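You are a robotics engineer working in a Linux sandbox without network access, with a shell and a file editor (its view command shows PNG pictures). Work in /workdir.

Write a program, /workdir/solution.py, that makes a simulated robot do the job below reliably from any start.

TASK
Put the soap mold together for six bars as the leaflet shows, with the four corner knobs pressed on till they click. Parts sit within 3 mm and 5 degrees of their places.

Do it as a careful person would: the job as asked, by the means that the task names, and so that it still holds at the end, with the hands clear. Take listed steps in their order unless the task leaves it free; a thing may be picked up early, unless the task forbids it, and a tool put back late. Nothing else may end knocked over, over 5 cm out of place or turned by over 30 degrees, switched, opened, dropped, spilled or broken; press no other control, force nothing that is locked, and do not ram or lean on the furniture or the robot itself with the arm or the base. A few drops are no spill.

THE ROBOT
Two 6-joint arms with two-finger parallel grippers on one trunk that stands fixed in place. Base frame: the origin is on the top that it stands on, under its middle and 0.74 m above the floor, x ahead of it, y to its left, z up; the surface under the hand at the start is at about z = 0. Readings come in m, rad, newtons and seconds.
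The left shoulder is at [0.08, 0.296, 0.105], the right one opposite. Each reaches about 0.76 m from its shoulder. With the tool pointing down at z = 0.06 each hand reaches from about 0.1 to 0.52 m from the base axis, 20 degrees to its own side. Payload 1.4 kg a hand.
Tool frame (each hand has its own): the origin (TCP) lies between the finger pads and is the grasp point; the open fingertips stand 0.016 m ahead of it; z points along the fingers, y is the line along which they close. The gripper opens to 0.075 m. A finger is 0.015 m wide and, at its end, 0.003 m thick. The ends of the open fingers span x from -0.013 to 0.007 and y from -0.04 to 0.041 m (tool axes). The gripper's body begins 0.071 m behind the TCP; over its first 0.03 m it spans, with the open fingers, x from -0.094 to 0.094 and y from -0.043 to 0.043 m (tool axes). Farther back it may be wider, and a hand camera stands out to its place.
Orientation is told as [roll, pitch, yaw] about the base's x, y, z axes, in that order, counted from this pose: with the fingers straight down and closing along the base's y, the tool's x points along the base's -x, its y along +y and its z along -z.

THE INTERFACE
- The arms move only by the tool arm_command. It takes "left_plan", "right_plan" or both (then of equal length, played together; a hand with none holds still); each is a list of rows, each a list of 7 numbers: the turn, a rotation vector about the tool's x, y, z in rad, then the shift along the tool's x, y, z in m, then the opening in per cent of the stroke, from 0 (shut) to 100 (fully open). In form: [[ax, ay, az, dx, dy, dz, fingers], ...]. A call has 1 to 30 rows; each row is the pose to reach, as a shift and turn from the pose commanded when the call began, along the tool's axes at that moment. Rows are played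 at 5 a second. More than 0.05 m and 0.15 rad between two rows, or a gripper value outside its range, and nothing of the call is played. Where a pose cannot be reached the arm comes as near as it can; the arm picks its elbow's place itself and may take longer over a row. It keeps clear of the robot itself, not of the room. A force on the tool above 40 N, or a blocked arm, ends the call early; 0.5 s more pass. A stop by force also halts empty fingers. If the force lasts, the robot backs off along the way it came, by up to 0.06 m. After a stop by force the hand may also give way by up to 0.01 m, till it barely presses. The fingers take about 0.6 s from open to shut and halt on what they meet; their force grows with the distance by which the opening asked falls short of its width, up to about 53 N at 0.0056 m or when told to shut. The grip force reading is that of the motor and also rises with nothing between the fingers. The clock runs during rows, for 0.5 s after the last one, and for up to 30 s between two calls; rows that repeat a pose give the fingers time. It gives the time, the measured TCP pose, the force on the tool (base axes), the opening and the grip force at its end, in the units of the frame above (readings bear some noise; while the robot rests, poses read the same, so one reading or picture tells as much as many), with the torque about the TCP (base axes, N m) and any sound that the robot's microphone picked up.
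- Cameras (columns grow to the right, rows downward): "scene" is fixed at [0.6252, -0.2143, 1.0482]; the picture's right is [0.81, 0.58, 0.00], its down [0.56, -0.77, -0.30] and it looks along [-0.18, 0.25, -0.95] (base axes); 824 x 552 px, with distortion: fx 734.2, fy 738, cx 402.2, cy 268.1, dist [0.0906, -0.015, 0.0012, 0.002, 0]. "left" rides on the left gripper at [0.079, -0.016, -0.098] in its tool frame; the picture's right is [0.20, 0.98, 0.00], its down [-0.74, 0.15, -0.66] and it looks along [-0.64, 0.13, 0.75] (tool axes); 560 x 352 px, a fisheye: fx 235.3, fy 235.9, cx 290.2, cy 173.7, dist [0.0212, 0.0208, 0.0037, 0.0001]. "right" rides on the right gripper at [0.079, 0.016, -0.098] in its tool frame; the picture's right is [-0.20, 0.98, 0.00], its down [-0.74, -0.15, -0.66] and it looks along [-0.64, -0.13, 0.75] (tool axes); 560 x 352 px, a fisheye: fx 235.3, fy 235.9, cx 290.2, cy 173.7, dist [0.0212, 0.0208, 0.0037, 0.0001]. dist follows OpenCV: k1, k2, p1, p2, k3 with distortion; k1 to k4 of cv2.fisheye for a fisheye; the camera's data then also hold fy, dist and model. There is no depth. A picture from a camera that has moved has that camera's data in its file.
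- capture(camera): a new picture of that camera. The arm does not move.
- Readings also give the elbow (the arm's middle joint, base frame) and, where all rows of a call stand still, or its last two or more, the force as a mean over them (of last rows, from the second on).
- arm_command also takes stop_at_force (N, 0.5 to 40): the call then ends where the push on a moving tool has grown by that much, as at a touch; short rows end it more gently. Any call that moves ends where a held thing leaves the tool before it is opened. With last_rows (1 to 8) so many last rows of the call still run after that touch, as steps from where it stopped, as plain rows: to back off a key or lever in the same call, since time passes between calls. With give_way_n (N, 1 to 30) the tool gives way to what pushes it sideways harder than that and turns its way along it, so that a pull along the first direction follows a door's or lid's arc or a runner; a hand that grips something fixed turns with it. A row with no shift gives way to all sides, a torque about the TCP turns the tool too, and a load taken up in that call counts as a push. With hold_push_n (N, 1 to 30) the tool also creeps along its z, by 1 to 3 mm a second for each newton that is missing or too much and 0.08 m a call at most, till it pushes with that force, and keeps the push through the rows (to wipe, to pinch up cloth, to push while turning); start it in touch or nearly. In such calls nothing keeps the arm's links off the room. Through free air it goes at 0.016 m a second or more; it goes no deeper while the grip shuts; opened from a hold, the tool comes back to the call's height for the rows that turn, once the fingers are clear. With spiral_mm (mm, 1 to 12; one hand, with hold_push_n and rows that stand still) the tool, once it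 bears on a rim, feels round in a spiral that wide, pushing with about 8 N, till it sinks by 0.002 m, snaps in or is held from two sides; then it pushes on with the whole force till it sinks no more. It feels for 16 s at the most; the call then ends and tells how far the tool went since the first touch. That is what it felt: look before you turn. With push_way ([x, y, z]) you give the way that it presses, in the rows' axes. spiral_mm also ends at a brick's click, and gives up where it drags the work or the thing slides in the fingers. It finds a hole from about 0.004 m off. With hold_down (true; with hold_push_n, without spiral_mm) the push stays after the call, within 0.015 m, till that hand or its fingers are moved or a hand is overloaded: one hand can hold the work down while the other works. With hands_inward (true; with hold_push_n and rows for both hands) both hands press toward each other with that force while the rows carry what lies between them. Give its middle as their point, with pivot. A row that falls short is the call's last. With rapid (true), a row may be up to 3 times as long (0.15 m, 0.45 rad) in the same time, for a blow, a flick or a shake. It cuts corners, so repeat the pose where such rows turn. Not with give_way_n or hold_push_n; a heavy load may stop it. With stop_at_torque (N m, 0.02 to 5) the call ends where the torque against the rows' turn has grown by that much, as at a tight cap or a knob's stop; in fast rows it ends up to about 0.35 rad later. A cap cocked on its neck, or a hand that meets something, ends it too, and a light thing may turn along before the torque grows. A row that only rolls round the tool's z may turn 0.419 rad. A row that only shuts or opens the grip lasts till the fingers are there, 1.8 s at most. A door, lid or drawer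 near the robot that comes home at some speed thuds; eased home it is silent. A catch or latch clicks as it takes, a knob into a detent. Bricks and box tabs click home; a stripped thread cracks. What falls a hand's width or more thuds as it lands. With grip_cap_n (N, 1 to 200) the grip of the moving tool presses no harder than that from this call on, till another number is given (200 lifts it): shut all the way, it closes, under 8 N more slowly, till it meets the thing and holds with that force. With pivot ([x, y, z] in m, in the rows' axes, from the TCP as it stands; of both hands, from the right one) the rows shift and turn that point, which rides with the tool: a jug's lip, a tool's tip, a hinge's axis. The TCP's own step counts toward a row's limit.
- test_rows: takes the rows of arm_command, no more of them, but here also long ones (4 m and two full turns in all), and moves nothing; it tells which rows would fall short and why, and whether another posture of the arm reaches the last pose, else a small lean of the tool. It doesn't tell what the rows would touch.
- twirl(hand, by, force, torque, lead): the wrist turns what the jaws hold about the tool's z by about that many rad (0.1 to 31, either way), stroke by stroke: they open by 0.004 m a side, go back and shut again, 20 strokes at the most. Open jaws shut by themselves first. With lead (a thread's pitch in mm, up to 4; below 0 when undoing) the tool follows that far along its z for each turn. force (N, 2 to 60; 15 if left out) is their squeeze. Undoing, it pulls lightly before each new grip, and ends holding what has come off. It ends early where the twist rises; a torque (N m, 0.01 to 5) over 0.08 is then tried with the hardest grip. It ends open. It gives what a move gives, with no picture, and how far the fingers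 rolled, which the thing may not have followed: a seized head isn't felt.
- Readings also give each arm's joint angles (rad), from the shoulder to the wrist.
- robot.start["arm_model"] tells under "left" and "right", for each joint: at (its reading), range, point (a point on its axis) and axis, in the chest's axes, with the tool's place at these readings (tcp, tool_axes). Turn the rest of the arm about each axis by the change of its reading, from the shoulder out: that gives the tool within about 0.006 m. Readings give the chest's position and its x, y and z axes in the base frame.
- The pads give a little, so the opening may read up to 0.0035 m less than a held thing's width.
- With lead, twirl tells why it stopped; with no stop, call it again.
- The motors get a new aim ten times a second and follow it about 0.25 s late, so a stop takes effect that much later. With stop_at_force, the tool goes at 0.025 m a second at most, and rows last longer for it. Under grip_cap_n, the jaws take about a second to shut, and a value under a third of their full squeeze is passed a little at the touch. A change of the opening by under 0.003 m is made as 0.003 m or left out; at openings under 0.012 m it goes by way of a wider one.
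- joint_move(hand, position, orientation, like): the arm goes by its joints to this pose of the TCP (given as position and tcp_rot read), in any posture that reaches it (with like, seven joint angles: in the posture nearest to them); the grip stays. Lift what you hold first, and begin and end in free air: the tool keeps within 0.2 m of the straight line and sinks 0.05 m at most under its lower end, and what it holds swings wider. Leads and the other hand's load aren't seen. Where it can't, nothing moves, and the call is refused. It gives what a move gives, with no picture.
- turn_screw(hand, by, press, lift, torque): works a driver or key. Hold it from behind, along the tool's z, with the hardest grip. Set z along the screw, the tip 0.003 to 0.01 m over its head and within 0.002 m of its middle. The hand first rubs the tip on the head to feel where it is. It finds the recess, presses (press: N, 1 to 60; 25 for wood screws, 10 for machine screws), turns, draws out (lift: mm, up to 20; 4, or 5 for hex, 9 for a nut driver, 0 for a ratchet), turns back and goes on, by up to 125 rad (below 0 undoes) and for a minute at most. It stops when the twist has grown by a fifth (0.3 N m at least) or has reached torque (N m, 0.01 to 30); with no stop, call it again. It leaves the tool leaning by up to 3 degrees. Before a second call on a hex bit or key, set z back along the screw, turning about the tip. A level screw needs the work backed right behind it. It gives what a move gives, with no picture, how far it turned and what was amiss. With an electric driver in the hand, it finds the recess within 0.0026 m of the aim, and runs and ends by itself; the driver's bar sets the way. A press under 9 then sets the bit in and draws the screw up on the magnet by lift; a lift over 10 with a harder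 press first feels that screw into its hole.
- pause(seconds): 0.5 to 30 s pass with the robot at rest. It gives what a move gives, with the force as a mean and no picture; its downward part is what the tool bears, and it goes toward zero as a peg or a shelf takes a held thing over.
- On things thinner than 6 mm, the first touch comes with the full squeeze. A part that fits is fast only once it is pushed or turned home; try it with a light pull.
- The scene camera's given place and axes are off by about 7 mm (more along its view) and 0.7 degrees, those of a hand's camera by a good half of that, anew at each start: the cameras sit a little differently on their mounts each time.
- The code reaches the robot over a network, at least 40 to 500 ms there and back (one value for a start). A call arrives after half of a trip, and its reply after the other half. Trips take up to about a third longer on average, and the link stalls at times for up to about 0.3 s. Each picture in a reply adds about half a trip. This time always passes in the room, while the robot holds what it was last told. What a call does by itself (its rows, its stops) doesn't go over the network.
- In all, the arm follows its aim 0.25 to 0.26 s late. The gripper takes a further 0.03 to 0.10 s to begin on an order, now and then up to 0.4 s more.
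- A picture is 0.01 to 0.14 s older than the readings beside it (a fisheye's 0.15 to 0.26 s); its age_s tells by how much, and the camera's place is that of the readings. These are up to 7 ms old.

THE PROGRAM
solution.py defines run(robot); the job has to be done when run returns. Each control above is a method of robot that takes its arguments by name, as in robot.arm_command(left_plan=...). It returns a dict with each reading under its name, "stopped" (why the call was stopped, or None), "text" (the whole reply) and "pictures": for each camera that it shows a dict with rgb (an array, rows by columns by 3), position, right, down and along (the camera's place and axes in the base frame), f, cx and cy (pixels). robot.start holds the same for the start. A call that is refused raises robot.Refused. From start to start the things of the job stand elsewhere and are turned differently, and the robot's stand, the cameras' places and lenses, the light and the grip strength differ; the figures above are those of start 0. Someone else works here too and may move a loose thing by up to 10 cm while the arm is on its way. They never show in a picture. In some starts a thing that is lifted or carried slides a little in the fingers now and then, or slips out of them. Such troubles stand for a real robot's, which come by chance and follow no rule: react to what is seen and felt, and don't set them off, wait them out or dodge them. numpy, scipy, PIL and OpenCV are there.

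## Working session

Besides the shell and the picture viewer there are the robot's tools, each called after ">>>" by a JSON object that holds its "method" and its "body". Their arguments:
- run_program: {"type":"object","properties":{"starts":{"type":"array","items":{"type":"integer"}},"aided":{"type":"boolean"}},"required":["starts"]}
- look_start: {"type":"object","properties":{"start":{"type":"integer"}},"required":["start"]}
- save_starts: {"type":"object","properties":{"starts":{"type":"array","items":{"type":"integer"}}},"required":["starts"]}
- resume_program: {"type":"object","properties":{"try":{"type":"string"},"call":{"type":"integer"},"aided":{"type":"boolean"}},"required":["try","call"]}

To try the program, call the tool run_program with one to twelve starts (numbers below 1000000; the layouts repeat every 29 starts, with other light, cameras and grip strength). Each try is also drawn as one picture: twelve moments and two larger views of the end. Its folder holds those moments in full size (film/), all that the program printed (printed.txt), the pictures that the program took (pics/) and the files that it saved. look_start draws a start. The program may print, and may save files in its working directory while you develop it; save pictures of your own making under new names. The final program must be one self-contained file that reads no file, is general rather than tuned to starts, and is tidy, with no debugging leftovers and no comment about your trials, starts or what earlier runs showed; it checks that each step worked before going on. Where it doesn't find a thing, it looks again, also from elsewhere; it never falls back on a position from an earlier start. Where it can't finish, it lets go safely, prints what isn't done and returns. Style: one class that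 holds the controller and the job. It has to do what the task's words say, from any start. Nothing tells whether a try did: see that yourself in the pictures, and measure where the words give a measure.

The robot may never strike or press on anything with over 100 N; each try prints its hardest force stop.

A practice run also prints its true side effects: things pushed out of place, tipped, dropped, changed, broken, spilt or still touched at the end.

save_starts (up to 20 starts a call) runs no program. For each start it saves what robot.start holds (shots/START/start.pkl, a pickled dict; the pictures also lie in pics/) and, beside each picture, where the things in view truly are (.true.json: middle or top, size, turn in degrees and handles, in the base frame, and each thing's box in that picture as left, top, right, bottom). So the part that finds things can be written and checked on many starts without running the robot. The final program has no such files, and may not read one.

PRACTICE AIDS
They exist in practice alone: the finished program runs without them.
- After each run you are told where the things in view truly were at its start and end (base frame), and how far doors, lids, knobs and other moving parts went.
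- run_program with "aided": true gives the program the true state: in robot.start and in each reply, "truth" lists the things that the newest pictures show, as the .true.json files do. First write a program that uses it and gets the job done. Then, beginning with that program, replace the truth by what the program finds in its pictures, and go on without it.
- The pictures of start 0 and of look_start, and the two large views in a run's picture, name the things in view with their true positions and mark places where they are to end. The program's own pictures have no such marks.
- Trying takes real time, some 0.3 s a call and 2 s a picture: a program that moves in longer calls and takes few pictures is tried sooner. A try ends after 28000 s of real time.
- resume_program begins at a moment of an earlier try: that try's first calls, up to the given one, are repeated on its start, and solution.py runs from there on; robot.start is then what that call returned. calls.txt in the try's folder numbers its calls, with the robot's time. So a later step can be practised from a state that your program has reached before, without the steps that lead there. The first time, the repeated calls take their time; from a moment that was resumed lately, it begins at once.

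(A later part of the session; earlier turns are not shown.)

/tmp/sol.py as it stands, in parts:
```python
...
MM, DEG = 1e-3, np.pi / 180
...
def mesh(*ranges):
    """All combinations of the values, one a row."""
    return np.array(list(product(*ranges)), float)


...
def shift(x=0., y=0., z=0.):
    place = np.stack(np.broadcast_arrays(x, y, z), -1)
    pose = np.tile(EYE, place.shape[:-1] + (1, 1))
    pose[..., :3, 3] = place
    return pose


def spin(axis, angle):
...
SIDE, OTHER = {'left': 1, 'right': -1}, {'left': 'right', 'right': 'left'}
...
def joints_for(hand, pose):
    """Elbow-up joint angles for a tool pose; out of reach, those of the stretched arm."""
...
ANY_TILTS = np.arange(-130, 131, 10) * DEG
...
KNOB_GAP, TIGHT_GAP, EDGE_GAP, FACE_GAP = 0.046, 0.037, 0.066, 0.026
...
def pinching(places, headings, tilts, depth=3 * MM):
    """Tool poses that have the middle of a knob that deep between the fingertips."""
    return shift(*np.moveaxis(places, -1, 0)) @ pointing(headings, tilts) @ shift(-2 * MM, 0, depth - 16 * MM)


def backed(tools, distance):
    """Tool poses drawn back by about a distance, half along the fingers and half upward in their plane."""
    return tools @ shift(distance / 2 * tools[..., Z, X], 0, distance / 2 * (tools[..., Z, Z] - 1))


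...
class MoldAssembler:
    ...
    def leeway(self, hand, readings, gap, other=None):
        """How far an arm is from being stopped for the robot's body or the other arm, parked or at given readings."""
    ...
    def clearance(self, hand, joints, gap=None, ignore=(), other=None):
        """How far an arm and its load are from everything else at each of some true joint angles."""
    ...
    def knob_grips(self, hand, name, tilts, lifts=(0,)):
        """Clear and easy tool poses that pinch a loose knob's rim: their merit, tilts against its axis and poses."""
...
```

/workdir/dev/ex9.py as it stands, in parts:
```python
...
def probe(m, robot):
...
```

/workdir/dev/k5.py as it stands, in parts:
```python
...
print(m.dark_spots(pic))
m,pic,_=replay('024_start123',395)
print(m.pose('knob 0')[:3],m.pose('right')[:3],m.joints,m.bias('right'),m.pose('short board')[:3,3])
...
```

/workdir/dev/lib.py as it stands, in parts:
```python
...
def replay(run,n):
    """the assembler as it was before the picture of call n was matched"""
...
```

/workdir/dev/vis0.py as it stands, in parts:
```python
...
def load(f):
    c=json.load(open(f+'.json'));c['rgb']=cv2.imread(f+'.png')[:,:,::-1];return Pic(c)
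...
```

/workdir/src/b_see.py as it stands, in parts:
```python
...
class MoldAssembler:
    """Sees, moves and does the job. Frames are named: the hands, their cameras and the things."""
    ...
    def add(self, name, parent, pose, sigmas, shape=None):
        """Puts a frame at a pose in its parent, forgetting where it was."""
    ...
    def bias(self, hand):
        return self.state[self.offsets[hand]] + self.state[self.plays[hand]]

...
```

View /workdir/dev/m.png

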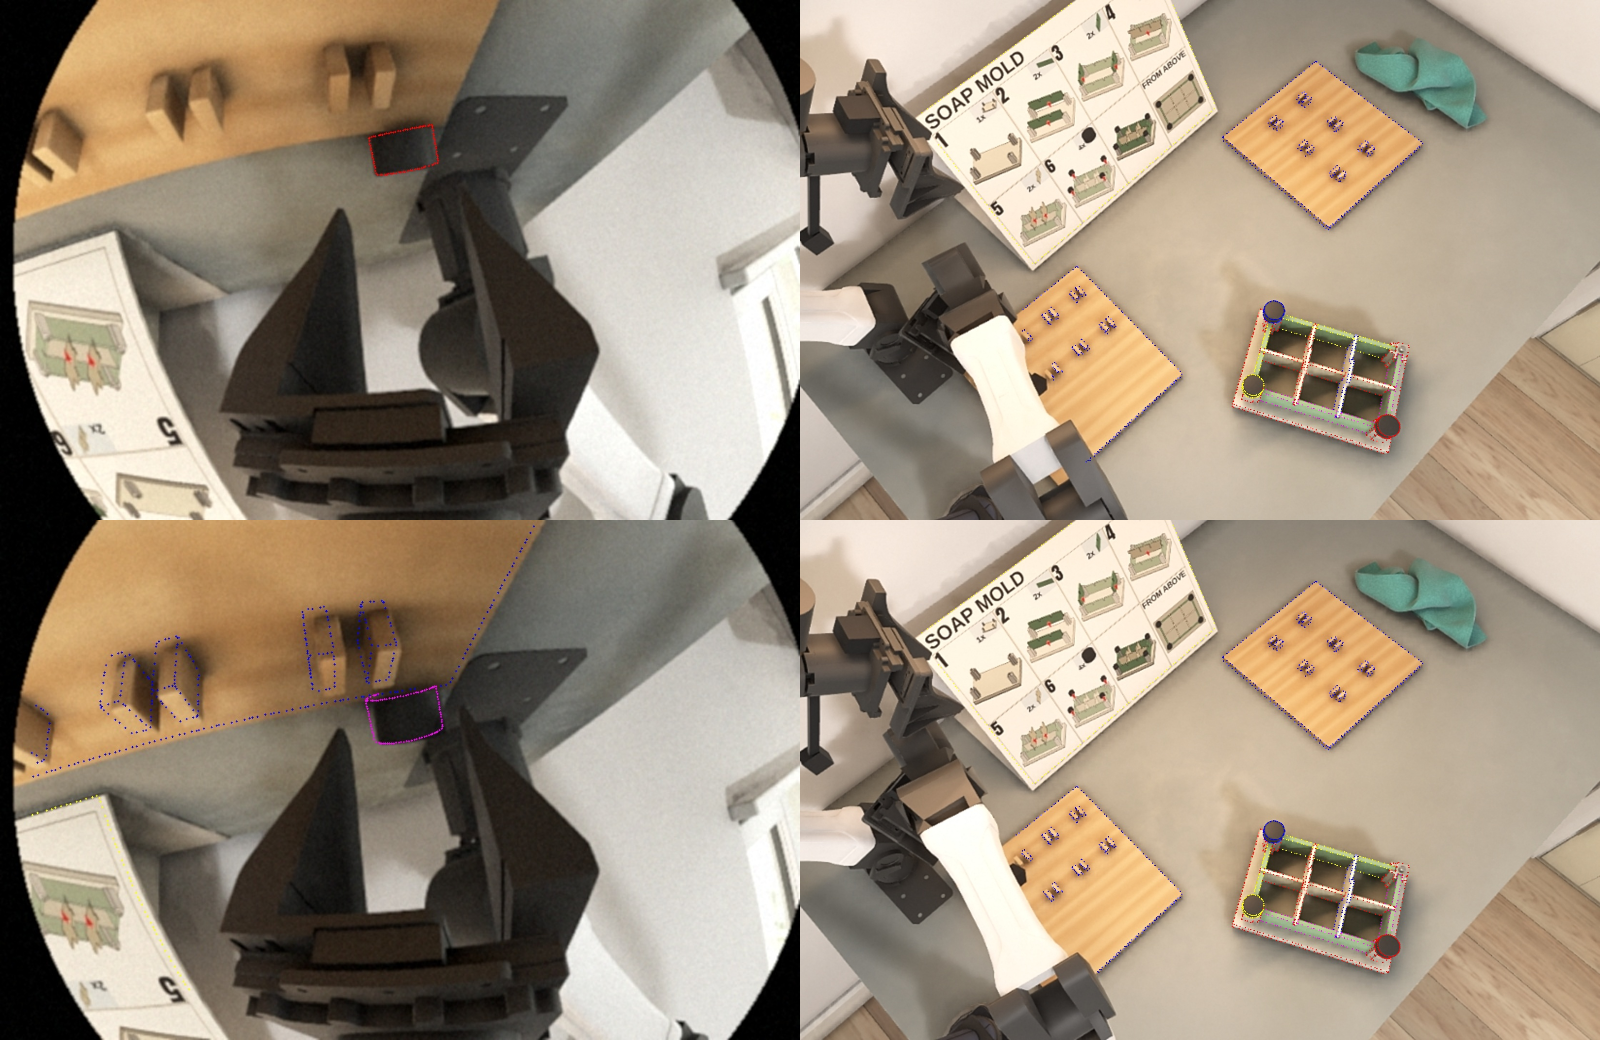

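```bash
cd /workdir/dev; export OMP_NUM_THREADS=1 OPENBLAS_NUM_THREADS=1; python3 - <<'EOF'
import json
o=json.load(open('../runs/022_start2/probe.json'))
s=set()
for *_,t in o:
    if len(s)<4 and t[:60] not in s: s.add(t[:60]);print(repr(t[:900]))
EOF
cat > k6.py <<'EOF'
from lib import *
m,pic,_=replay('024_start123',391); m.widths={}
name='knob 0'
for hand in SIDE:
    pose=m.pose(name)
    axis = pose[:3, Z]; lean = np.arccos(min(axis[Z], 1))
    own = shift(*pose[:3, 3]) @ spin(Z, np.arctan2(axis[Y], axis[X])) @ spin(Y, lean)
    headings, tilts, lifts = mesh(np.arange(0,360,7.5)*DEG, ANY_TILTS, (0,.003,.006)).T
    tools = shift(z=lifts) @ own @ pinching(np.zeros(3), headings, tilts, (3 + 4 * np.sin(lean) ** 2) * MM)
    ways = np.array([backed(tools, distance) for distance in (0, 0.025, 0.05)])
    ease = m.ease(hand, ways).min(0)
    some = np.flatnonzero((ease > 0.02) & (tools[:, Z, Z] < -0.3))
    joints = joints_for(hand, ways[:, some])
    lee=m.leeway(hand,joints-m.bias(hand),TIGHT_GAP).min(0)
    L=MoldAssembler.leeway; MoldAssembler.leeway=lambda *a:np.ones(a[2].shape[:-1])
    room=m.clearance(hand,joints,TIGHT_GAP,[name]).min(0); MoldAssembler.leeway=L
    print(hand,len(some),(room>0).sum(),((room>0)&(lee>0)).sum())
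    for i in np.argsort(-np.minimum(lee,3*room))[:8]: k=some[i];print('  ',(lee[i]*1e3).round(1),(room[i]*1e3).round(1),ease[k].round(2),'lift',lifts[k],'z',tools[k,:3,Z].round(2),'y',tools[k,:3,Y].round(2))
    print(len(m.knob_grips(hand,name,ANY_TILTS,(0,.003,.006))[0]))
EOF
python3 k6.py
```

```text
'every row is in reach'
'right hand would fall short: row 20 (row 20: the arm would meet the other arm; short by 0.011 m and 0.087 rad; no clear posture reaches the last pose from here; it does with the tool turned by [0.035, 0.227, 0.105] rad about the base axes)'
'right hand would fall short: row 18, 19, 20 (row 18: the arm would meet the other arm; short by 0.012 m and 0.087 rad; no clear posture reaches the last pose from here; it does with the tool turned by [0.07, 0.506, 0.087] rad about the base axes)'
'right hand would fall short: row 19, 20 (row 19: the arm would meet the other arm; short by 0.004 m and 0.017 rad; no clear posture reaches the last pose from here; it does with the tool turned by [0.105, 0.227, 0.052] rad about the base axes)'
left 820 214 8
   8.4 2.8 0.08 lift 0.006 z [-0.68 -0.23 -0.7 ] y [ 0.26  0.81 -0.52]
   5.1 7.7 0.08 lift 0.006 z [-0.65 -0.15 -0.75] y [ 0.38  0.78 -0.49]
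   5.0 4.7 0.09 lift 0.003 z [-0.65 -0.15 -0.75] y [ 0.38  0.78 -0.49]
   5.0 1.7 0.11 lift 0.0 z [-0.65 -0.15 -0.75] y [ 0.38  0.78 -0.49]
   2.0 2.5 0.12 lift 0.0 z [-0.6  -0.07 -0.79] y [ 0.5   0.74 -0.45]
   1.9 8.5 0.09 lift 0.006 z [-0.6  -0.07 -0.79] y [ 0.5   0.74 -0.45]
   1.9 5.5 0.1 lift 0.003 z [-0.6  -0.07 -0.79] y [ 0.5   0.74 -0.45]
   8.2 0.1 0.09 lift 0.003 z [-0.68 -0.23 -0.7 ] y [ 0.26  0.81 -0.52]
3
right 193 71 15
   8.7 5.7 0.2 lift 0.0 z [-0.54  0.4  -0.74] y [-0.79 -0.54  0.28]
   8.4 8.7 0.19 lift 0.003 z [-0.54  0.4  -0.74] y [-0.79 -0.54  0.28]
   8.1 11.7 0.18 lift 0.006 z [-0.54  0.4  -0.74] y [-0.79 -0.54  0.28]
   7.2 4.8 0.35 lift 0.0 z [-0.44  0.46 -0.77] y [-0.86 -0.46  0.22]
   6.9 7.8 0.34 lift 0.003 z [-0.44  0.46 -0.77] y [-0.86 -0.46  0.22]
   6.5 10.8 0.33 lift 0.006 z [-0.44  0.46 -0.77] y [-0.86 -0.46  0.22]
   5.0 9.6 0.43 lift 0.006 z [-0.33  0.51 -0.79] y [-0.92 -0.36  0.15]
   4.9 6.7 0.43 lift 0.003 z [-0.33  0.51 -0.79] y [-0.92 -0.36  0.15]
9
```

```bash
cd /workdir; wc -l src/*.py; cat dev/build.sh; cat src/a_head.py
```

```text
   569 src/a_head.py
   468 src/b_see.py
   342 src/c_move.py
   752 src/d_job.py
     4 src/e_tail.py
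  2135 total
#!/bin/bash
cd /workdir
if [ "$1" = final ]; then cat src/[a-e]_*.py | grep -v -E '^ *(if .*: )?log\(|self\.mishap_hook\(\)' > solution.py; else cat src/[a-e]_*.py dev/hook.py $1 > solution.py; fi
python3 -m py_compile solution.py && wc -l solution.py
"""Puts the six-bar soap mold together: long walls, short walls, long divider, cross dividers, corner knobs.

Everything the cameras see is matched edge by edge against a model of the parts. One Kalman filter holds the poses
of the things together with the errors of the arms and cameras, so each look also calibrates the arm that took it.
"""
from itertools import product
from types import SimpleNamespace as Data

import cv2
import numpy as np
from numpy.linalg import inv, norm
from scipy.spatial.transform import Rotation

MM, DEG = 1e-3, np.pi / 180
X, Y, Z = 0, 1, 2
EYE = np.eye(4)
SIGNS = (-1, 1)


def mesh(*ranges):
    """All combinations of the values, one a row."""
    return np.array(list(product(*ranges)), float)


def piecewise(function, rows, size=400):
    """Applies a function to many rows a few at a time, which spares memory."""
    return np.concatenate([function(rows[first:first + size]) for first in range(0, max(len(rows), 1), size)])


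# ---------------------------------------------------------------- poses (all of these also take stacks of poses)

def shift(x=0., y=0., z=0.):
    place = np.stack(np.broadcast_arrays(x, y, z), -1)
    pose = np.tile(EYE, place.shape[:-1] + (1, 1))
    pose[..., :3, 3] = place
    return pose


def spin(axis, angle):
    pose = np.tile(EYE, np.shape(angle) + (1, 1))
    i, j = (axis + 1) % 3, (axis + 2) % 3
    pose[..., i, i] = pose[..., j, j] = np.cos(angle)
    pose[..., j, i] = np.sin(angle)
    pose[..., i, j] = -pose[..., j, i]
    return pose


def planar(x, y, yaw, z=0.):
    return shift(x, y, z) @ spin(Z, yaw)


def from_vector(vector):
    """The pose that a rotation vector followed by a position stands for."""
    pose = shift(*np.moveaxis(vector[..., 3:], -1, 0))
    pose[..., :3, :3] = Rotation.from_rotvec(vector[..., :3]).as_matrix()
    return pose


def to_vector(pose):
    return np.concatenate([Rotation.from_matrix(pose[..., :3, :3]).as_rotvec(), pose[..., :3, 3]], -1)


def carry(pose, points):
    return points @ pose[..., :3, :3].swapaxes(-1, -2) + pose[..., None, :3, 3]


def yaw_of(pose):
    return np.arctan2(pose[..., 1, 0], pose[..., 0, 0])


def level(pose):
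    return planar(*pose[:2, 3], yaw_of(pose))


def wrap(angle, period=2 * np.pi):
    return (angle + period / 2) % period - period / 2


def between(start, end, share):
    """Poses on the straight way from start to end."""
    return start @ from_vector(np.multiply.outer(share, to_vector(inv(start) @ end)))


def spread(turn, move):
    """Standard deviations of a pose, from degrees about and millimetres along its axes."""
    return np.r_[np.broadcast_to(turn, 3) * DEG, np.broadcast_to(move, 3) * MM]


# ---------------------------------------------------------------- the arms

SIDE, OTHER = {'left': 1, 'right': -1}, {'left': 'right', 'right': 'left'}
FEET = np.array([(0.06, 0.3, 0), (0.06, -0.3, 0), (0, 0, 0)])
BODY = [(FEET[2] + [0.015, 0, 0], FEET[2] + [-0.13, 0, 0.6], 0.048)] + [rod for foot in FEET[:2] for rod in (
    (foot, foot + [0, 0, 0.106], 0.068), (foot + [0, -0.073, 0.031], foot + [0, 0.073, 0.031], 0.05))]
DOWN = np.diag([-1., 1., -1., 1.])
AXES = [Z, Y, Y, Y, X, Z]
LINKS = [shift(0.02), shift(z=0.264), shift(-0.06, 0, 0.245), shift(z=0.074), shift(z=0.0353), shift(0.044, 0, 0.131)]
LOWEST = np.array([-2.57, -1.53, 0.33, -1.53, -1.53, -2.05])
HIGHEST = np.array([2.57, 2.05, 3.05, 1.53, 1.53, 2.05])
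STIFFNESS = np.array([80, 80, 80, 10, 10, 10])


def root_of(hand):
    return np.array([0.06, 0.3 * SIDE[hand], 0.105])


def pointing(yaw, tilt):
    """The tool turned to a heading and tipped that far forward from straight down."""
    return spin(Z, yaw) @ spin(Y, -np.asarray(tilt)) @ DOWN


def arm_frames(hand, joints):
    """The frames of the six joints and of the tool."""
    pose, frames = shift(*root_of(hand)), []
    for index, (axis, link) in enumerate(zip(AXES, LINKS)):
        frames.append(pose @ spin(axis, joints[..., index]))
        pose = frames[-1] @ link
    return np.stack(frames + [pose], -3)


def joints_for(hand, pose):
    """Elbow-up joint angles for a tool pose; out of reach, those of the stretched arm."""
    wrist = pose[..., :3, 3] - 0.1663 * pose[..., :3, Z] - 0.044 * pose[..., :3, X] - root_of(hand)
    heading = np.arctan2(wrist[..., Y], wrist[..., X])
    turn = spin(Z, -heading) @ pose
    pitch = np.arctan2(turn[..., 0, 2], turn[..., 2, 2]) % (2 * np.pi)
    out = np.hypot(wrist[..., X], wrist[..., Y]) - 0.02 - 0.074 * np.sin(pitch)
    up = wrist[..., Z] - 0.074 * np.cos(pitch)
    upper, fore = 0.264, np.hypot(0.245, 0.06)
    bend = np.arccos(np.clip((out ** 2 + up ** 2 - upper ** 2 - fore ** 2) / (2 * upper * fore), -1, 1))
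    shoulder = np.arctan2(out, up) - np.arctan2(fore * np.sin(bend), upper + fore * np.cos(bend))
    elbow = bend + np.arctan2(0.06, 0.245)
    return np.stack([heading, shoulder, elbow, pitch - shoulder - elbow, -np.arcsin(np.clip(turn[..., 1, 2], -1, 1)),
                     np.arctan2(turn[..., 1, 0], turn[..., 1, 1])], -1)


def windup(hand, joints, point, force):
    """How far the soft joints have to be commanded beyond their place to push with a force at a point."""
    links = arm_frames(hand, joints)
    return np.cross(links[range(6), :3, AXES], point - links[:6, :3, 3]) @ force / STIFFNESS


def slack(joints):
    """How far the tightest joint is from its limit; the elbow counts half, as it straightens fast."""
    return np.minimum((joints - LOWEST) * [1, 1, 0.5, 1, 1, 1], HIGHEST - joints).min(-1)


def gripper_boxes(gap):
    """The fingers, slice by slice, and the gripper's body, in the tool frame."""
    slices = ((16, 6, -6, 3), (6, -6, -16, 6), (-6, -18, -26, 11), (-18, -30, -36, 17), (-30, -44, -48, 24),
              (-44, -60, -54, 25))
    fingers = [(far, 8, side * gap / MM / 2, side * (gap / MM / 2 + thick), back, front)
               for front, back, far, thick in slices for side in SIGNS]
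    return as_boxes(fingers + [(-94, 7, -45, 45, -100, -60)])


def arm_balls(hand, joints, gap):
    """Balls that cover an arm: their middles and radii, the fingers' first."""
    fingers = [(x, side * (gap / MM / 2 + y), z, radius) for side in SIGNS for x, y, z, radius in
               ((2, 1, 12, 4), (-4, 2, 2, 5), (3, 2, 2, 5), (-12, 4, -10, 7), (1, 4, -10, 7), (-22, 7, -24, 10),
                (-2, 7, -24, 10), (-34, 12, -44, 15), (-8, 12, -44, 15))]
    body = [(x, y, -84, 28) for x in (-72, -20) for y in (-24, 24)]
    camera = [(81, -16 * SIDE[hand], -101, 22), (45, -10 * SIDE[hand], -105, 14), (-44, 0, -128, 40)]
    links = {6: fingers + body + camera, 4: [(0, 0, 0, 42)], 3: [(0, 0, 0, 42)],
             2: [(0, 0, 0, 50), (-55, 0, 60, 42), (-60, 0, 120, 36), (-60, 0, 180, 36)],
             1: [(0, 0, 130, 42), (0, 0, 195, 42)]}
    frames = arm_frames(hand, joints)
    middles = [carry(frames[..., link, :, :], np.array(balls)[:, :3] * MM) for link, balls in links.items()]
    return np.concatenate(middles, -2), np.array([ball[3] for balls in links.values() for ball in balls]) * MM


# ---------------------------------------------------------------- shapes (dimensions in millimetres)

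def as_boxes(rows):
    """Rows of (x, x, y, y, z, z) as pairs of lowest and highest corners in metres."""
    return np.sort(np.array(rows, float).reshape(-1, 3, 2), 2).swapaxes(1, 2) * MM


def along_lines(lines, step=MM):
    """Points along line segments, with the step from each to the next."""
    points, steps = [], []
    for start, end in lines:
        count = max(1, round(norm(end - start) / step))
        points.append(start + np.outer((np.arange(count) + 0.5) / count, end - start))
        steps.append(np.tile((end - start) / count, (count, 1)))
    return np.concatenate(points), np.concatenate(steps)


def solid(rows, plain=()):
    """A union of boxes with points on its edges. The plain boxes only hide and obstruct."""
    boxes, unit, lines = as_boxes(rows), np.eye(3, dtype=bool), []
    for (low, high), axis in product(boxes, range(3)):
        for pick in product((False, True), repeat=2):
            start = np.where(np.insert(pick, axis, False), high, low)
            lines.append((start, np.where(unit[axis], high, start)))
    points, steps = along_lines(lines)
    across = np.roll(steps > 0, 1, 1), np.roll(steps > 0, 2, 1)
    filled = 0
    for a, b in product(SIGNS, SIGNS):
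        probe = (points + 0.1 * MM * (a * across[0] + b * across[1]))[:, None]
        filled = filled + ((probe > boxes[:, 0]) & (probe < boxes[:, 1])).all(2).any(1)
    edge = filled % 2 == 1
    return Data(points=points[edge], steps=steps[edge], boxes=as_boxes(list(rows) + list(plain)), kind='solid')


def wireframe(lines, rows=()):
    points, steps = along_lines(np.array(lines, float).reshape(-1, 2, 3) * MM)
    return Data(points=points, steps=steps, boxes=as_boxes(rows), kind='wire')


def plate(thickness, *bands):
    """An upright plate along x, standing on z = 0, from bands (x, x, z, z) that are mirrored about its middle."""
    shape = solid([(side * x0, side * x1, -thickness / 2, thickness / 2, z0, z1)
                   for x0, x1, z0, z1 in bands for side in SIGNS])
    shape.half = shape.boxes[..., X].max()
    shape.thickness, shape.inside = thickness * MM, mesh(np.linspace(-0.8, 0.8, 25) * shape.half, [0], range(5, 46, 5))
    shape.inside[:, Z] *= MM
    return shape


def base_shape():
    rows, pins = [(-110, 110, -76, 76, 3, 22)], []
    post = [(-6, 10, -6, 10)] + [fin for s in SIGNS for fin in ((-14, -6, 3.9 * s, 7.1 * s), (3.9 * s, 7.1 * s, -14, -6))]
    for a, b in product(SIGNS, SIGNS):
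        rows += [(a * (90 + x0), a * (90 + x1), b * (56 + y0), b * (56 + y1), 22, 72.5) for x0, x1, y0, y1 in post]
        pins.append((a * 87, a * 93, b * 53, b * 59, 72.5, 83))
    return solid(rows, pins)


def leaflet_shape():
    """The leaflet's easel: the outline of its printed face, and steps that enclose it."""
    corners = [(-210, -90, 3), (210, -90, 3), (210, 55, 262), (-210, 55, 262)]
    steps = [(-210, 210, -97 + 147 * z / 265, 97, z, z + 26.5) for z in np.arange(10) * 26.5]
    return wireframe([corners[i - 1] + corners[i] for i in range(4)], steps)


def finger_shape(hand):
    """The outline of the open fingers as their own camera sees it."""
    lines = np.array([(-0.3, 37, 15.4, -51.3, 39.2, -48.8), (7.6, 40.8, 9, 7.3, 45.4, -15.2),
                      (7.8, 45.4, -15.4, 7.7, 61.5, -53.9), (-1.9, -34.5, 11.6, -42.1, -36.4, -34.4),
                      (8.8, -37.8, 7.9, 8.1, -42.2, -12.6), (8.8, -41, -12.6, 8.6, -55.4, -46.6),
                      (7.4, -57.9, -47, 7.8, -57.9, -67.1), (6.5, -14.1, -63.7, 5.7, -2.7, -63.5),
                      (-0.9, 0.6, -70.2, -0.9, 28.7, -70.2), (9.7, 36.7, 9.1, 9.6, 39.3, 9.5),
                      (9.3, -37.6, 9.7, 8.9, -34.5, 10.3)])
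    return wireframe(lines * np.tile([1, -SIDE[hand], 1], 2))


FLOOR, POST_TOP, PIN_TOP, BOARD_TOP = 22 * MM, 72.5 * MM, 83 * MM, 10 * MM
KNOB_RADIUS, KNOB_HALF = 14.5 * MM, 8.5 * MM
WIDTH, MIDDLE = 50 * MM, shift(z=25 * MM)
POSTS = np.array([(a * 90 * MM, b * 56 * MM, POST_TOP) for a, b in product(SIGNS, SIGNS)])
KNOB = Data(boxes=as_boxes([(-13.5, 13.5, -7, 7, -8.5, 8.5), (-7, 7, -13.5, 13.5, -8.5, 8.5),
                            (-11, 11, -11, 11, -8.5, 8.5)]), kind='knob', thickness=2 * KNOB_RADIUS)
KNOBS = [f'knob {index}' for index in range(4)]
PLATES = {
    'long wall': plate(6, (0, 83, 0, 35.7), (0, 26.35, 35.7, 50), (31.65, 83, 35.7, 50)),
    'short wall': plate(6, (0, 49, 0, 35.7), (2.65, 49, 35.7, 50)),
    'long divider': plate(4, (0, 86.3, 0, 24.6), (0, 26.4, 24.6, 50), (31.6, 86.3, 24.6, 50), (86.3, 93, 36.3, 50)),
    'cross divider': plate(4, (2.65, 52.15, 0, 25.8), (0, 52.15, 25.8, 50), (52.15, 59, 36.3, 50), (0, 16.8, 50, 70))}
STANDS = {
    'long board': [(kind, planar(0, y * MM, 0, BOARD_TOP)) for kind, y in
                   (('long wall', -65), ('long wall', 5), ('long divider', 75))],
    'short board': [(kind, planar(x * MM, 45 * MM, 90 * DEG, BOARD_TOP)) for kind, x in
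                    (('short wall', -72), ('short wall', -20), ('cross divider', 32), ('cross divider', 84))]}
SEATS = {
    'long wall': [planar(0, side * 56 * MM, 0, FLOOR) for side in SIGNS],
    'short wall': [planar(side * 90 * MM, 0, 90 * DEG, FLOOR) for side in SIGNS],
    'long divider': [planar(0, 0, 0, FLOOR)],
    'cross divider': [planar(side * 29 * MM, 0, 90 * DEG, FLOOR) for side in SIGNS],
    'knob': [shift(*post + [0, 0, KNOB_HALF]) for post in POSTS]}


def clips_of(part):
    """The board that a plate comes on, and its pose there."""
    board = 'long board' if part.startswith('long') else 'short board'
    return board, STANDS[board][int(part[-1])][1]


def board_shape(name):
    """A parts board with the clips that its plates stand in."""
    rows = [(-115, 115, -120, 120, 0, 10)]
    for (kind, stand), a, b in product(STANDS[name], SIGNS, SIGNS):
        half = PLATES[kind].thickness / MM / 2
        clip = np.array([(a * 27.4, b * (half + 1.4), 0), (a * 42.6, b * (half + 7.2), 14)])
        rows.append((carry(stand, clip * MM) / MM).T.round(3).ravel())
    return solid(rows)


def knob_outline(eye):
    """Points on the edges of a knob that is seen from the eye, with their steps."""
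    angles = np.linspace(0, 2 * np.pi, 90, endpoint=False)
    outward = np.c_[np.cos(angles), np.sin(angles), 0 * angles]
    radius, half = KNOB_RADIUS - 0.3 * MM, KNOB_HALF - 0.4 * MM  # its rims are rounded
    near = outward @ eye > radius
    points, steps = [], []
    for side in SIGNS:
        rim = outward[near | (side * eye[Z] > half)]
        points.append(radius * rim + [0, 0, side * half])
        steps.append(np.cross([0, 0, MM], rim))
    for flank in radius * outward[near != np.roll(near, 1)]:
        more = along_lines([(flank - [0, 0, half], flank + [0, 0, half])])
        points.append(more[0])
        steps.append(more[1])
    return np.concatenate(points), np.concatenate(steps)


def knob_height(tilt):
    """How high a knob's middle is over what it rests on."""
    return KNOB_RADIUS * abs(np.sin(tilt)) + KNOB_HALF * abs(np.cos(tilt))


def hidden(points, eye, boxes, skin=0.2 * MM):
    """Which of the points the boxes hide from the eye."""
    def crossed(ends, boxes):
        ray = (eye - ends)[:, None] + 1e-12
        a, b = (boxes[:, 0] + skin - ends[:, None]) / ray, (boxes[:, 1] - skin - ends[:, None]) / ray
        enter, leave = np.minimum(a, b).max(2), np.maximum(a, b).min(2)
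        return ((enter < leave) & (leave > 0) & (enter < 1)).any(1)

    suspect = crossed(points, np.array([[boxes[:, 0].min(0), boxes[:, 1].max(0)]]))
    suspect[suspect] = crossed(points[suspect], boxes)
    return suspect


def distance_to(boxes, points):
    """Signed distance from each point to the nearest box."""
    beyond = np.maximum(boxes[:, 0] - points[..., None, :], points[..., None, :] - boxes[:, 1])
    return (norm(np.maximum(beyond, 0), axis=-1) + np.minimum(beyond.max(-1), 0)).min(-1)


def distance_to_rod(points, start, end):
    share = np.clip((points - start) @ (end - start) / norm(end - start) ** 2, 0, 1)
    return norm(points - start - share[..., None] * (end - start), axis=-1)


# ---------------------------------------------------------------- pictures

def camera_pose(shot):
    pose = shift(*shot['position'])
    pose[:3, :3] = Rotation.from_matrix(np.c_[shot['right'], shot['down'], shot['along']]).as_matrix()
    return pose


def develop(camera, shot):
    """A picture with its lens data and a smoothed copy in which dark and bright edges weigh more alike."""
    rgb = np.asarray(shot['rgb'], np.float32)
    return Data(camera=camera, lens=shot, rgb=rgb, size=np.array(rgb.shape[1::-1]), wanted=True, gaps=None, odds={},
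                smooth=cv2.GaussianBlur(rgb, (0, 0), 0.7))


def project(picture, points):
    """Pixels of points that are given in the camera's frame."""
    lens = picture.lens
    k = lens['dist']
    x, y, z = np.moveaxis(points, -1, 0)
    if lens['model'] == 'fisheye':
        radius = np.hypot(x, y) + 1e-9
        angle = np.arctan2(radius, z)
        square = np.minimum(angle * angle, 2.5)
        scale = angle * (1 + square * (k[0] + square * (k[1] + square * (k[2] + square * k[3])))) / radius
        u, v = x * scale, y * scale
    else:
        x, y = x / np.maximum(z, 1e-3), y / np.maximum(z, 1e-3)
        square = np.minimum(x * x + y * y, 1.5)
        scale = 1 + square * (k[0] + square * (k[1] + square * k[4]))
        u = x * scale + 2 * k[2] * x * y + k[3] * (square + 2 * x * x)
        v = y * scale + k[2] * (square + 2 * y * y) + 2 * k[3] * x * y
    return np.stack([lens['f'] * u + lens['cx'], lens['fy'] * v + lens['cy']], -1)


def in_view(picture, pixels):
    inside = ((pixels > 2) & (pixels < picture.size - 3)).all(-1)
    if picture.lens['model'] == 'fisheye':
        inside &= norm(pixels - [picture.lens['cx'], picture.lens['cy']], axis=-1) < 1.15 * picture.lens['f']
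    return inside


def sample(image, pixels, how=cv2.INTER_LINEAR):
    return cv2.remap(image, pixels.astype(np.float32), None, how, borderMode=cv2.BORDER_REPLICATE)


def nearest_edges(picture, pixels, normals, reach):
    """For each pixel, how far along its normal the best edge lies, and how clear that edge is (0 to 1)."""
    offsets = np.arange(-reach - 1, reach + 1.01, 0.5)
    line = pixels[:, None] + offsets[:, None] * normals[:, None]
    tangent = normals[:, None, ::-1] * [1, -1]
    profile = sum(sample(picture.smooth, line + side * tangent, cv2.INTER_CUBIC) for side in (-1, 0, 1)) / 3
    slope = np.sqrt(((profile[:, 2:] - profile[:, :-2]) ** 2).mean(2))
    before, peak, after, offsets = slope[:, :-2], slope[:, 1:-1], slope[:, 2:], offsets[2:-2]
    merit = np.where((peak > before) & (peak >= after), np.sqrt(peak), 0) * np.exp(-(offsets / reach) ** 2 / 0.72)
    best = np.arange(len(pixels)), merit.argmax(1)
    fine = 0.25 * (before - after)[best] / np.minimum((before - 2 * peak + after)[best], -1e-6)
    clear = np.clip((peak[best] - 1) / 5, 0, 1) * (merit[best] > 0)
    return offsets[best[1]] + np.clip(fine, -0.5, 0.5), clear


def edge_gaps(picture):
    """For eight directions of the normal, each pixel's distance to the next wanted edge of about that direction."""
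    if picture.gaps is None:
        image = cv2.GaussianBlur(picture.smooth, (0, 0), 0.8)
        dx, dy = cv2.Sobel(image, -1, 1, 0), cv2.Sobel(image, -1, 0, 1)
        edges = (cv2.Canny(dx.astype(np.int16), dy.astype(np.int16), 14, 32, L2gradient=True) > 0) & picture.wanted
        angle = np.arctan2(2 * (dx * dy).sum(2), (dx * dx - dy * dy).sum(2)) / 2
        picture.gaps = np.stack([
            cv2.distanceTransform(np.uint8(~edges | (abs(wrap(angle - k * np.pi / 8, np.pi)) > 0.36)), cv2.DIST_L2, 3)
            for k in range(8)])
    return picture.gaps


def edge_odds(picture, blur, pixels, normals):
    """How much nearer than usual some pixels are to an edge that has about their normal."""
    if blur not in picture.odds:
        near = np.exp(-0.5 * (np.minimum(edge_gaps(picture), 50) / blur) ** 2)
        picture.odds[blur] = np.float16(near - 0.7 * np.stack([cv2.blur(layer, (41, 41)) for layer in near]))
    sector = np.int32(np.round(np.arctan2(normals[..., 1], normals[..., 0]) * 8 / np.pi)) % 8
    column, row = np.moveaxis(np.int32(np.clip(pixels + 0.5, 0, picture.size - 1)), -1, 0)
    return np.float32(picture.odds[blur][sector, row, column]) * in_view(picture, pixels)


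def changed(picture, before):
    """Where a picture differs from an earlier one of the same view."""
    change = cv2.GaussianBlur(abs(picture.smooth - before.smooth).max(2), (0, 0), 1.5)
    return change > 2 * np.median(change) + 5


def plate_support(picture, shape, views, blur):
    """How well a picture's edges bear out the outline of a plate's face, for many poses of it before the camera."""
    face, views = np.flatnonzero(shape.points[:, Y] > 0.499 * shape.thickness)[::5], np.float32(views)
    pixels, ahead = (project(picture, carry(views, np.float32(shape.points[face] + step)))
                     for step in (0, shape.steps[face]))
    normals = (ahead - pixels)[..., ::-1] * [-1, 1]
    lengths = norm(normals, axis=-1) + 1e-9
    facing = abs((views[:, :3, Y] * views[:, :3, 3]).sum(1)) / norm(views[:, :3, 3], axis=1)
    return (edge_odds(picture, blur, pixels, normals) * lengths).mean(1) / lengths.max(1) * np.minimum(0.7 + facing, 1)


def colour_cues(rgb, table):
    """Per pixel, how much it looks like the boards' wood, the walls' green, white plastic or print, and its darkness."""
    red, green, blue = np.moveaxis(np.float32(rgb / table), -1, 0) + 0.05
    grey = np.minimum(green, 1.15 * blue)
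    paper = cv2.morphologyEx(grey, cv2.MORPH_CLOSE, np.ones((9, 9)))
    return {'wood': np.clip(np.minimum(red - blue, 4 * (red - green) + 0.2) / red / 0.4, 0, 1),
            'green': np.clip((green - np.maximum(red, blue)) / green / 0.12, 0, 1),
            'white': np.clip(np.log(np.minimum(red, grey)), -0.1, 0.5),
            'print': np.clip((paper - grey) / paper / 0.15 - 0.3, 0, 1) * np.clip((paper - 0.95) / 0.15, 0, 1),
            'dark': -np.log(np.maximum(red, np.maximum(green, blue)))}


def rim_pattern(cue, height, half_x, half_y, width=0.015):
    """Patches (cue, height, x, y, half sizes, weight) that favour a rectangle which has the cue and ends there."""
    return [patch for side, out in product(SIGNS, SIGNS) for patch in (
        (cue, height, side * (half_x + out * width / 2), 0, width / 2, half_y, -out / 4),
        (cue, height, 0, side * (half_y + out * width / 2), half_x, width / 2, -out / 4))]


def board_pattern(name):
    walls = [(stand[:2, 3], abs(stand[:2, X]) * PLATES[kind].half + 0.006) for kind, stand in STANDS[name]
             if 'wall' in kind]
    return rim_pattern('wood', BOARD_TOP, 0.115, 0.12) + [('green', 0.045, *at, *half, 0.3) for at, half in walls]


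PATTERNS = {
    'base': rim_pattern('white', FLOOR, 0.11, 0.076) + [('print', FLOOR, 0, 0, 0.12, 0.09, -0.5)],
    'long board': board_pattern('long board'),
    'short board': board_pattern('short board'),
    'leaflet': [('white', 0, 0, -0.09 - out * 0.01, 0.21, 0.01, -out) for out in SIGNS]
    + [('print', 0, 0, -0.135, 0.21, 0.04, -3)]
    + [patch for z in (0.03, 0.06, 0.09, 0.15, 0.2) for patch in (
        ('print', z, 0, 0.555 * z - 0.097, 0.2, 0.016, 1), ('print', z, -0.24, 0.555 * z - 0.097, 0.025, 0.016, -0.2),
        ('print', z, 0.24, 0.555 * z - 0.097, 0.025, 0.016, -0.2))]}
SHAPES = {'base': base_shape(), 'long board': board_shape('long board'), 'short board': board_shape('short board'),
          'leaflet': leaflet_shape()}
PLAY, TOOL_PLAY = np.full(6, 0.3 * DEG), spread(0.1, 0.8)
IN_CLIPS = spread((1.5, 0.1, 0.5), (1.5, 0.6, 0.1))
GRIPPED = spread((0.8, 0.4, 0.8), (0.8, 1, 0.8))
SLIPPED, SLID = spread((2, 5, 2), (4, 1, 4)), spread((1, 12, 1), (12, 0.5, 15))
IN_HAND, CREEP = spread((0.2, 0.05, 0.2), 0.2), spread((0, 0, 0.1), (0.2, 0.2, 0))
GOOD_FIT = 0.45

# ---------------------------------------------------------------- grips

TILTS = np.arange(25, 56, 5) * DEG
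GRIP_AT = {'long wall': -0.048, 'short wall': -0.016, 'long divider': -0.05, 'cross divider': -0.03}
EDGE_AT = {'long wall': (0.012, 0.068), 'short wall': (0.026, 0.037), 'long divider': (0.012, 0.07),
           'cross divider': (0.041,)}
HALF_TURNS = spin(Z, np.array([0, np.pi]))
HOVER = 0.075
COMFORT = 0.2
PRESS_TILTS = np.arange(10, 36, 5) * DEG
KNOB_TILTS = np.arange(-35, 46, 5) * DEG
ANY_TILTS = np.arange(-130, 131, 10) * DEG
HEADINGS = np.arange(0, 360, 15) * DEG
KNOB_GAP, TIGHT_GAP, EDGE_GAP, FACE_GAP = 0.046, 0.037, 0.066, 0.026
SPARE = 0.026
LEAN = 11 * DEG
FETCH_ZONE = as_boxes([(-115, 190, -110, 110, 0, 10), (-115, 115, -120, 120, 0, 10)])
SHELF = 0.6
FOLDED, PEERING = (-0.55, 1.4, 1.35, 0, 0), (-0.3, 1.76, 1.41, 0, 0)


def plate_grips(kind):
    """Tool poses in a plate's frame, by end and tilt. From there the hand camera sees along the plate."""
    return HALF_TURNS[:, None] @ shift(GRIP_AT[kind], 0, 0.042) @ pointing(0, TILTS)


def loose_grips(kind):
    """All tool poses in a plate's frame that may pick it up: by its faces from top or foot, or by its long edges."""
    shape = PLATES[kind]
    places = [side * x for x in EDGE_AT[kind] + (GRIP_AT[kind],) for side in SIGNS]
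    x, roll, tilt = mesh(places, np.arange(4) * np.pi / 2, np.arange(-35, 56, 10) * DEG).T
    by_faces = abs(np.cos(roll)) > 0.5
    depth = np.where(by_faces, 17 * MM, -shape.thickness / 2 - 2 * MM)
    tips = shift(4 * MM * np.sign(-tilt), 0, -16 * MM) * ~by_faces[:, None, None] + EYE * by_faces[:, None, None]
    grips = MIDDLE @ spin(X, roll) @ shift(x, 0, depth) @ pointing(0, tilt) @ tips
    return np.concatenate(HALF_TURNS[:, None] @ grips)


def by_edges(grip):
    """Whether the fingers close on a plate's edges."""
    return abs(grip[..., Z, Y]) > 0.7


def well_held(kind, grips):
    """Whether tool poses in a plate's frame are near enough to the usual grips to put it into the mold."""
    off = inv(plate_grips(kind).reshape(-1, 4, 4)) @ grips[..., None, :, :]
    return ((off[..., Z, Z] > np.cos(8 * DEG)) & (off[..., X, X] > 0) & (norm(off[..., :3, 3], axis=-1) < 0.014)).any(-1)


def heading_to(hand, places):
    away = places - root_of(hand)
    return np.arctan2(away[..., Y], away[..., X])


def pinching(places, headings, tilts, depth=3 * MM):
    """Tool poses that have the middle of a knob that deep between the fingertips."""
    return shift(*np.moveaxis(places, -1, 0)) @ pointing(headings, tilts) @ shift(-2 * MM, 0, depth - 16 * MM)


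def backed(tools, distance):
    """Tool poses drawn back by about a distance, half along the fingers and half upward in their plane."""
    return tools @ shift(distance / 2 * tools[..., Z, X], 0, distance / 2 * (tools[..., Z, Z] - 1))


def rim_of(name):
    """Points round the foot of the base or of a board."""
    low, high = SHAPES[name].boxes[0]
    corners = np.array([(low[X], low[Y]), (high[X], low[Y]), (high[X], high[Y]), (low[X], high[Y])])
    corners = np.c_[corners, np.full(4, 0.008)]
    return np.r_[corners, along_lines(zip(corners, np.roll(corners, 1, 0)), 0.025)[0]]


def pushed(board, length, turn, steps=8):
    """Where a board slides, step by step, when it is pushed at its back and steered round by a turn at first."""
    poses, step = [board], length / steps
    for turned in np.diff(np.clip(turn, *np.outer(SIGNS, 6 * step * np.arange(steps + 1)))):
        poses.append(poses[-1] @ planar(step, step * turned / 2, turned))
    return np.array(poses)


def towed(base, post, moves, swing=1.1, steps=8):
    """Where the base slides, step by step, while a post is moved straight: by (x, y, sense of the grip's twist)."""
    grip, yaw, poses = carry(base, post[None])[:, :2], np.full(len(moves), yaw_of(base)), []
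    step = moves[:, :2] / steps
    for _ in range(steps):
        lever = spin(Z, yaw)[:, :2, :2] @ post[:2]
        trail = (lever[:, X] * step[:, Y] - lever[:, Y] * step[:, X]) / (0.13 ** 2 + post[:2] @ post[:2])
        yaw, grip = yaw + swing * (trail + 1.4 * moves[:, 2] * norm(step, axis=1)), grip + step
        poses.append(planar(*grip.T, yaw) @ shift(-post[X], -post[Y]))
    return np.stack(poses, 1)
```

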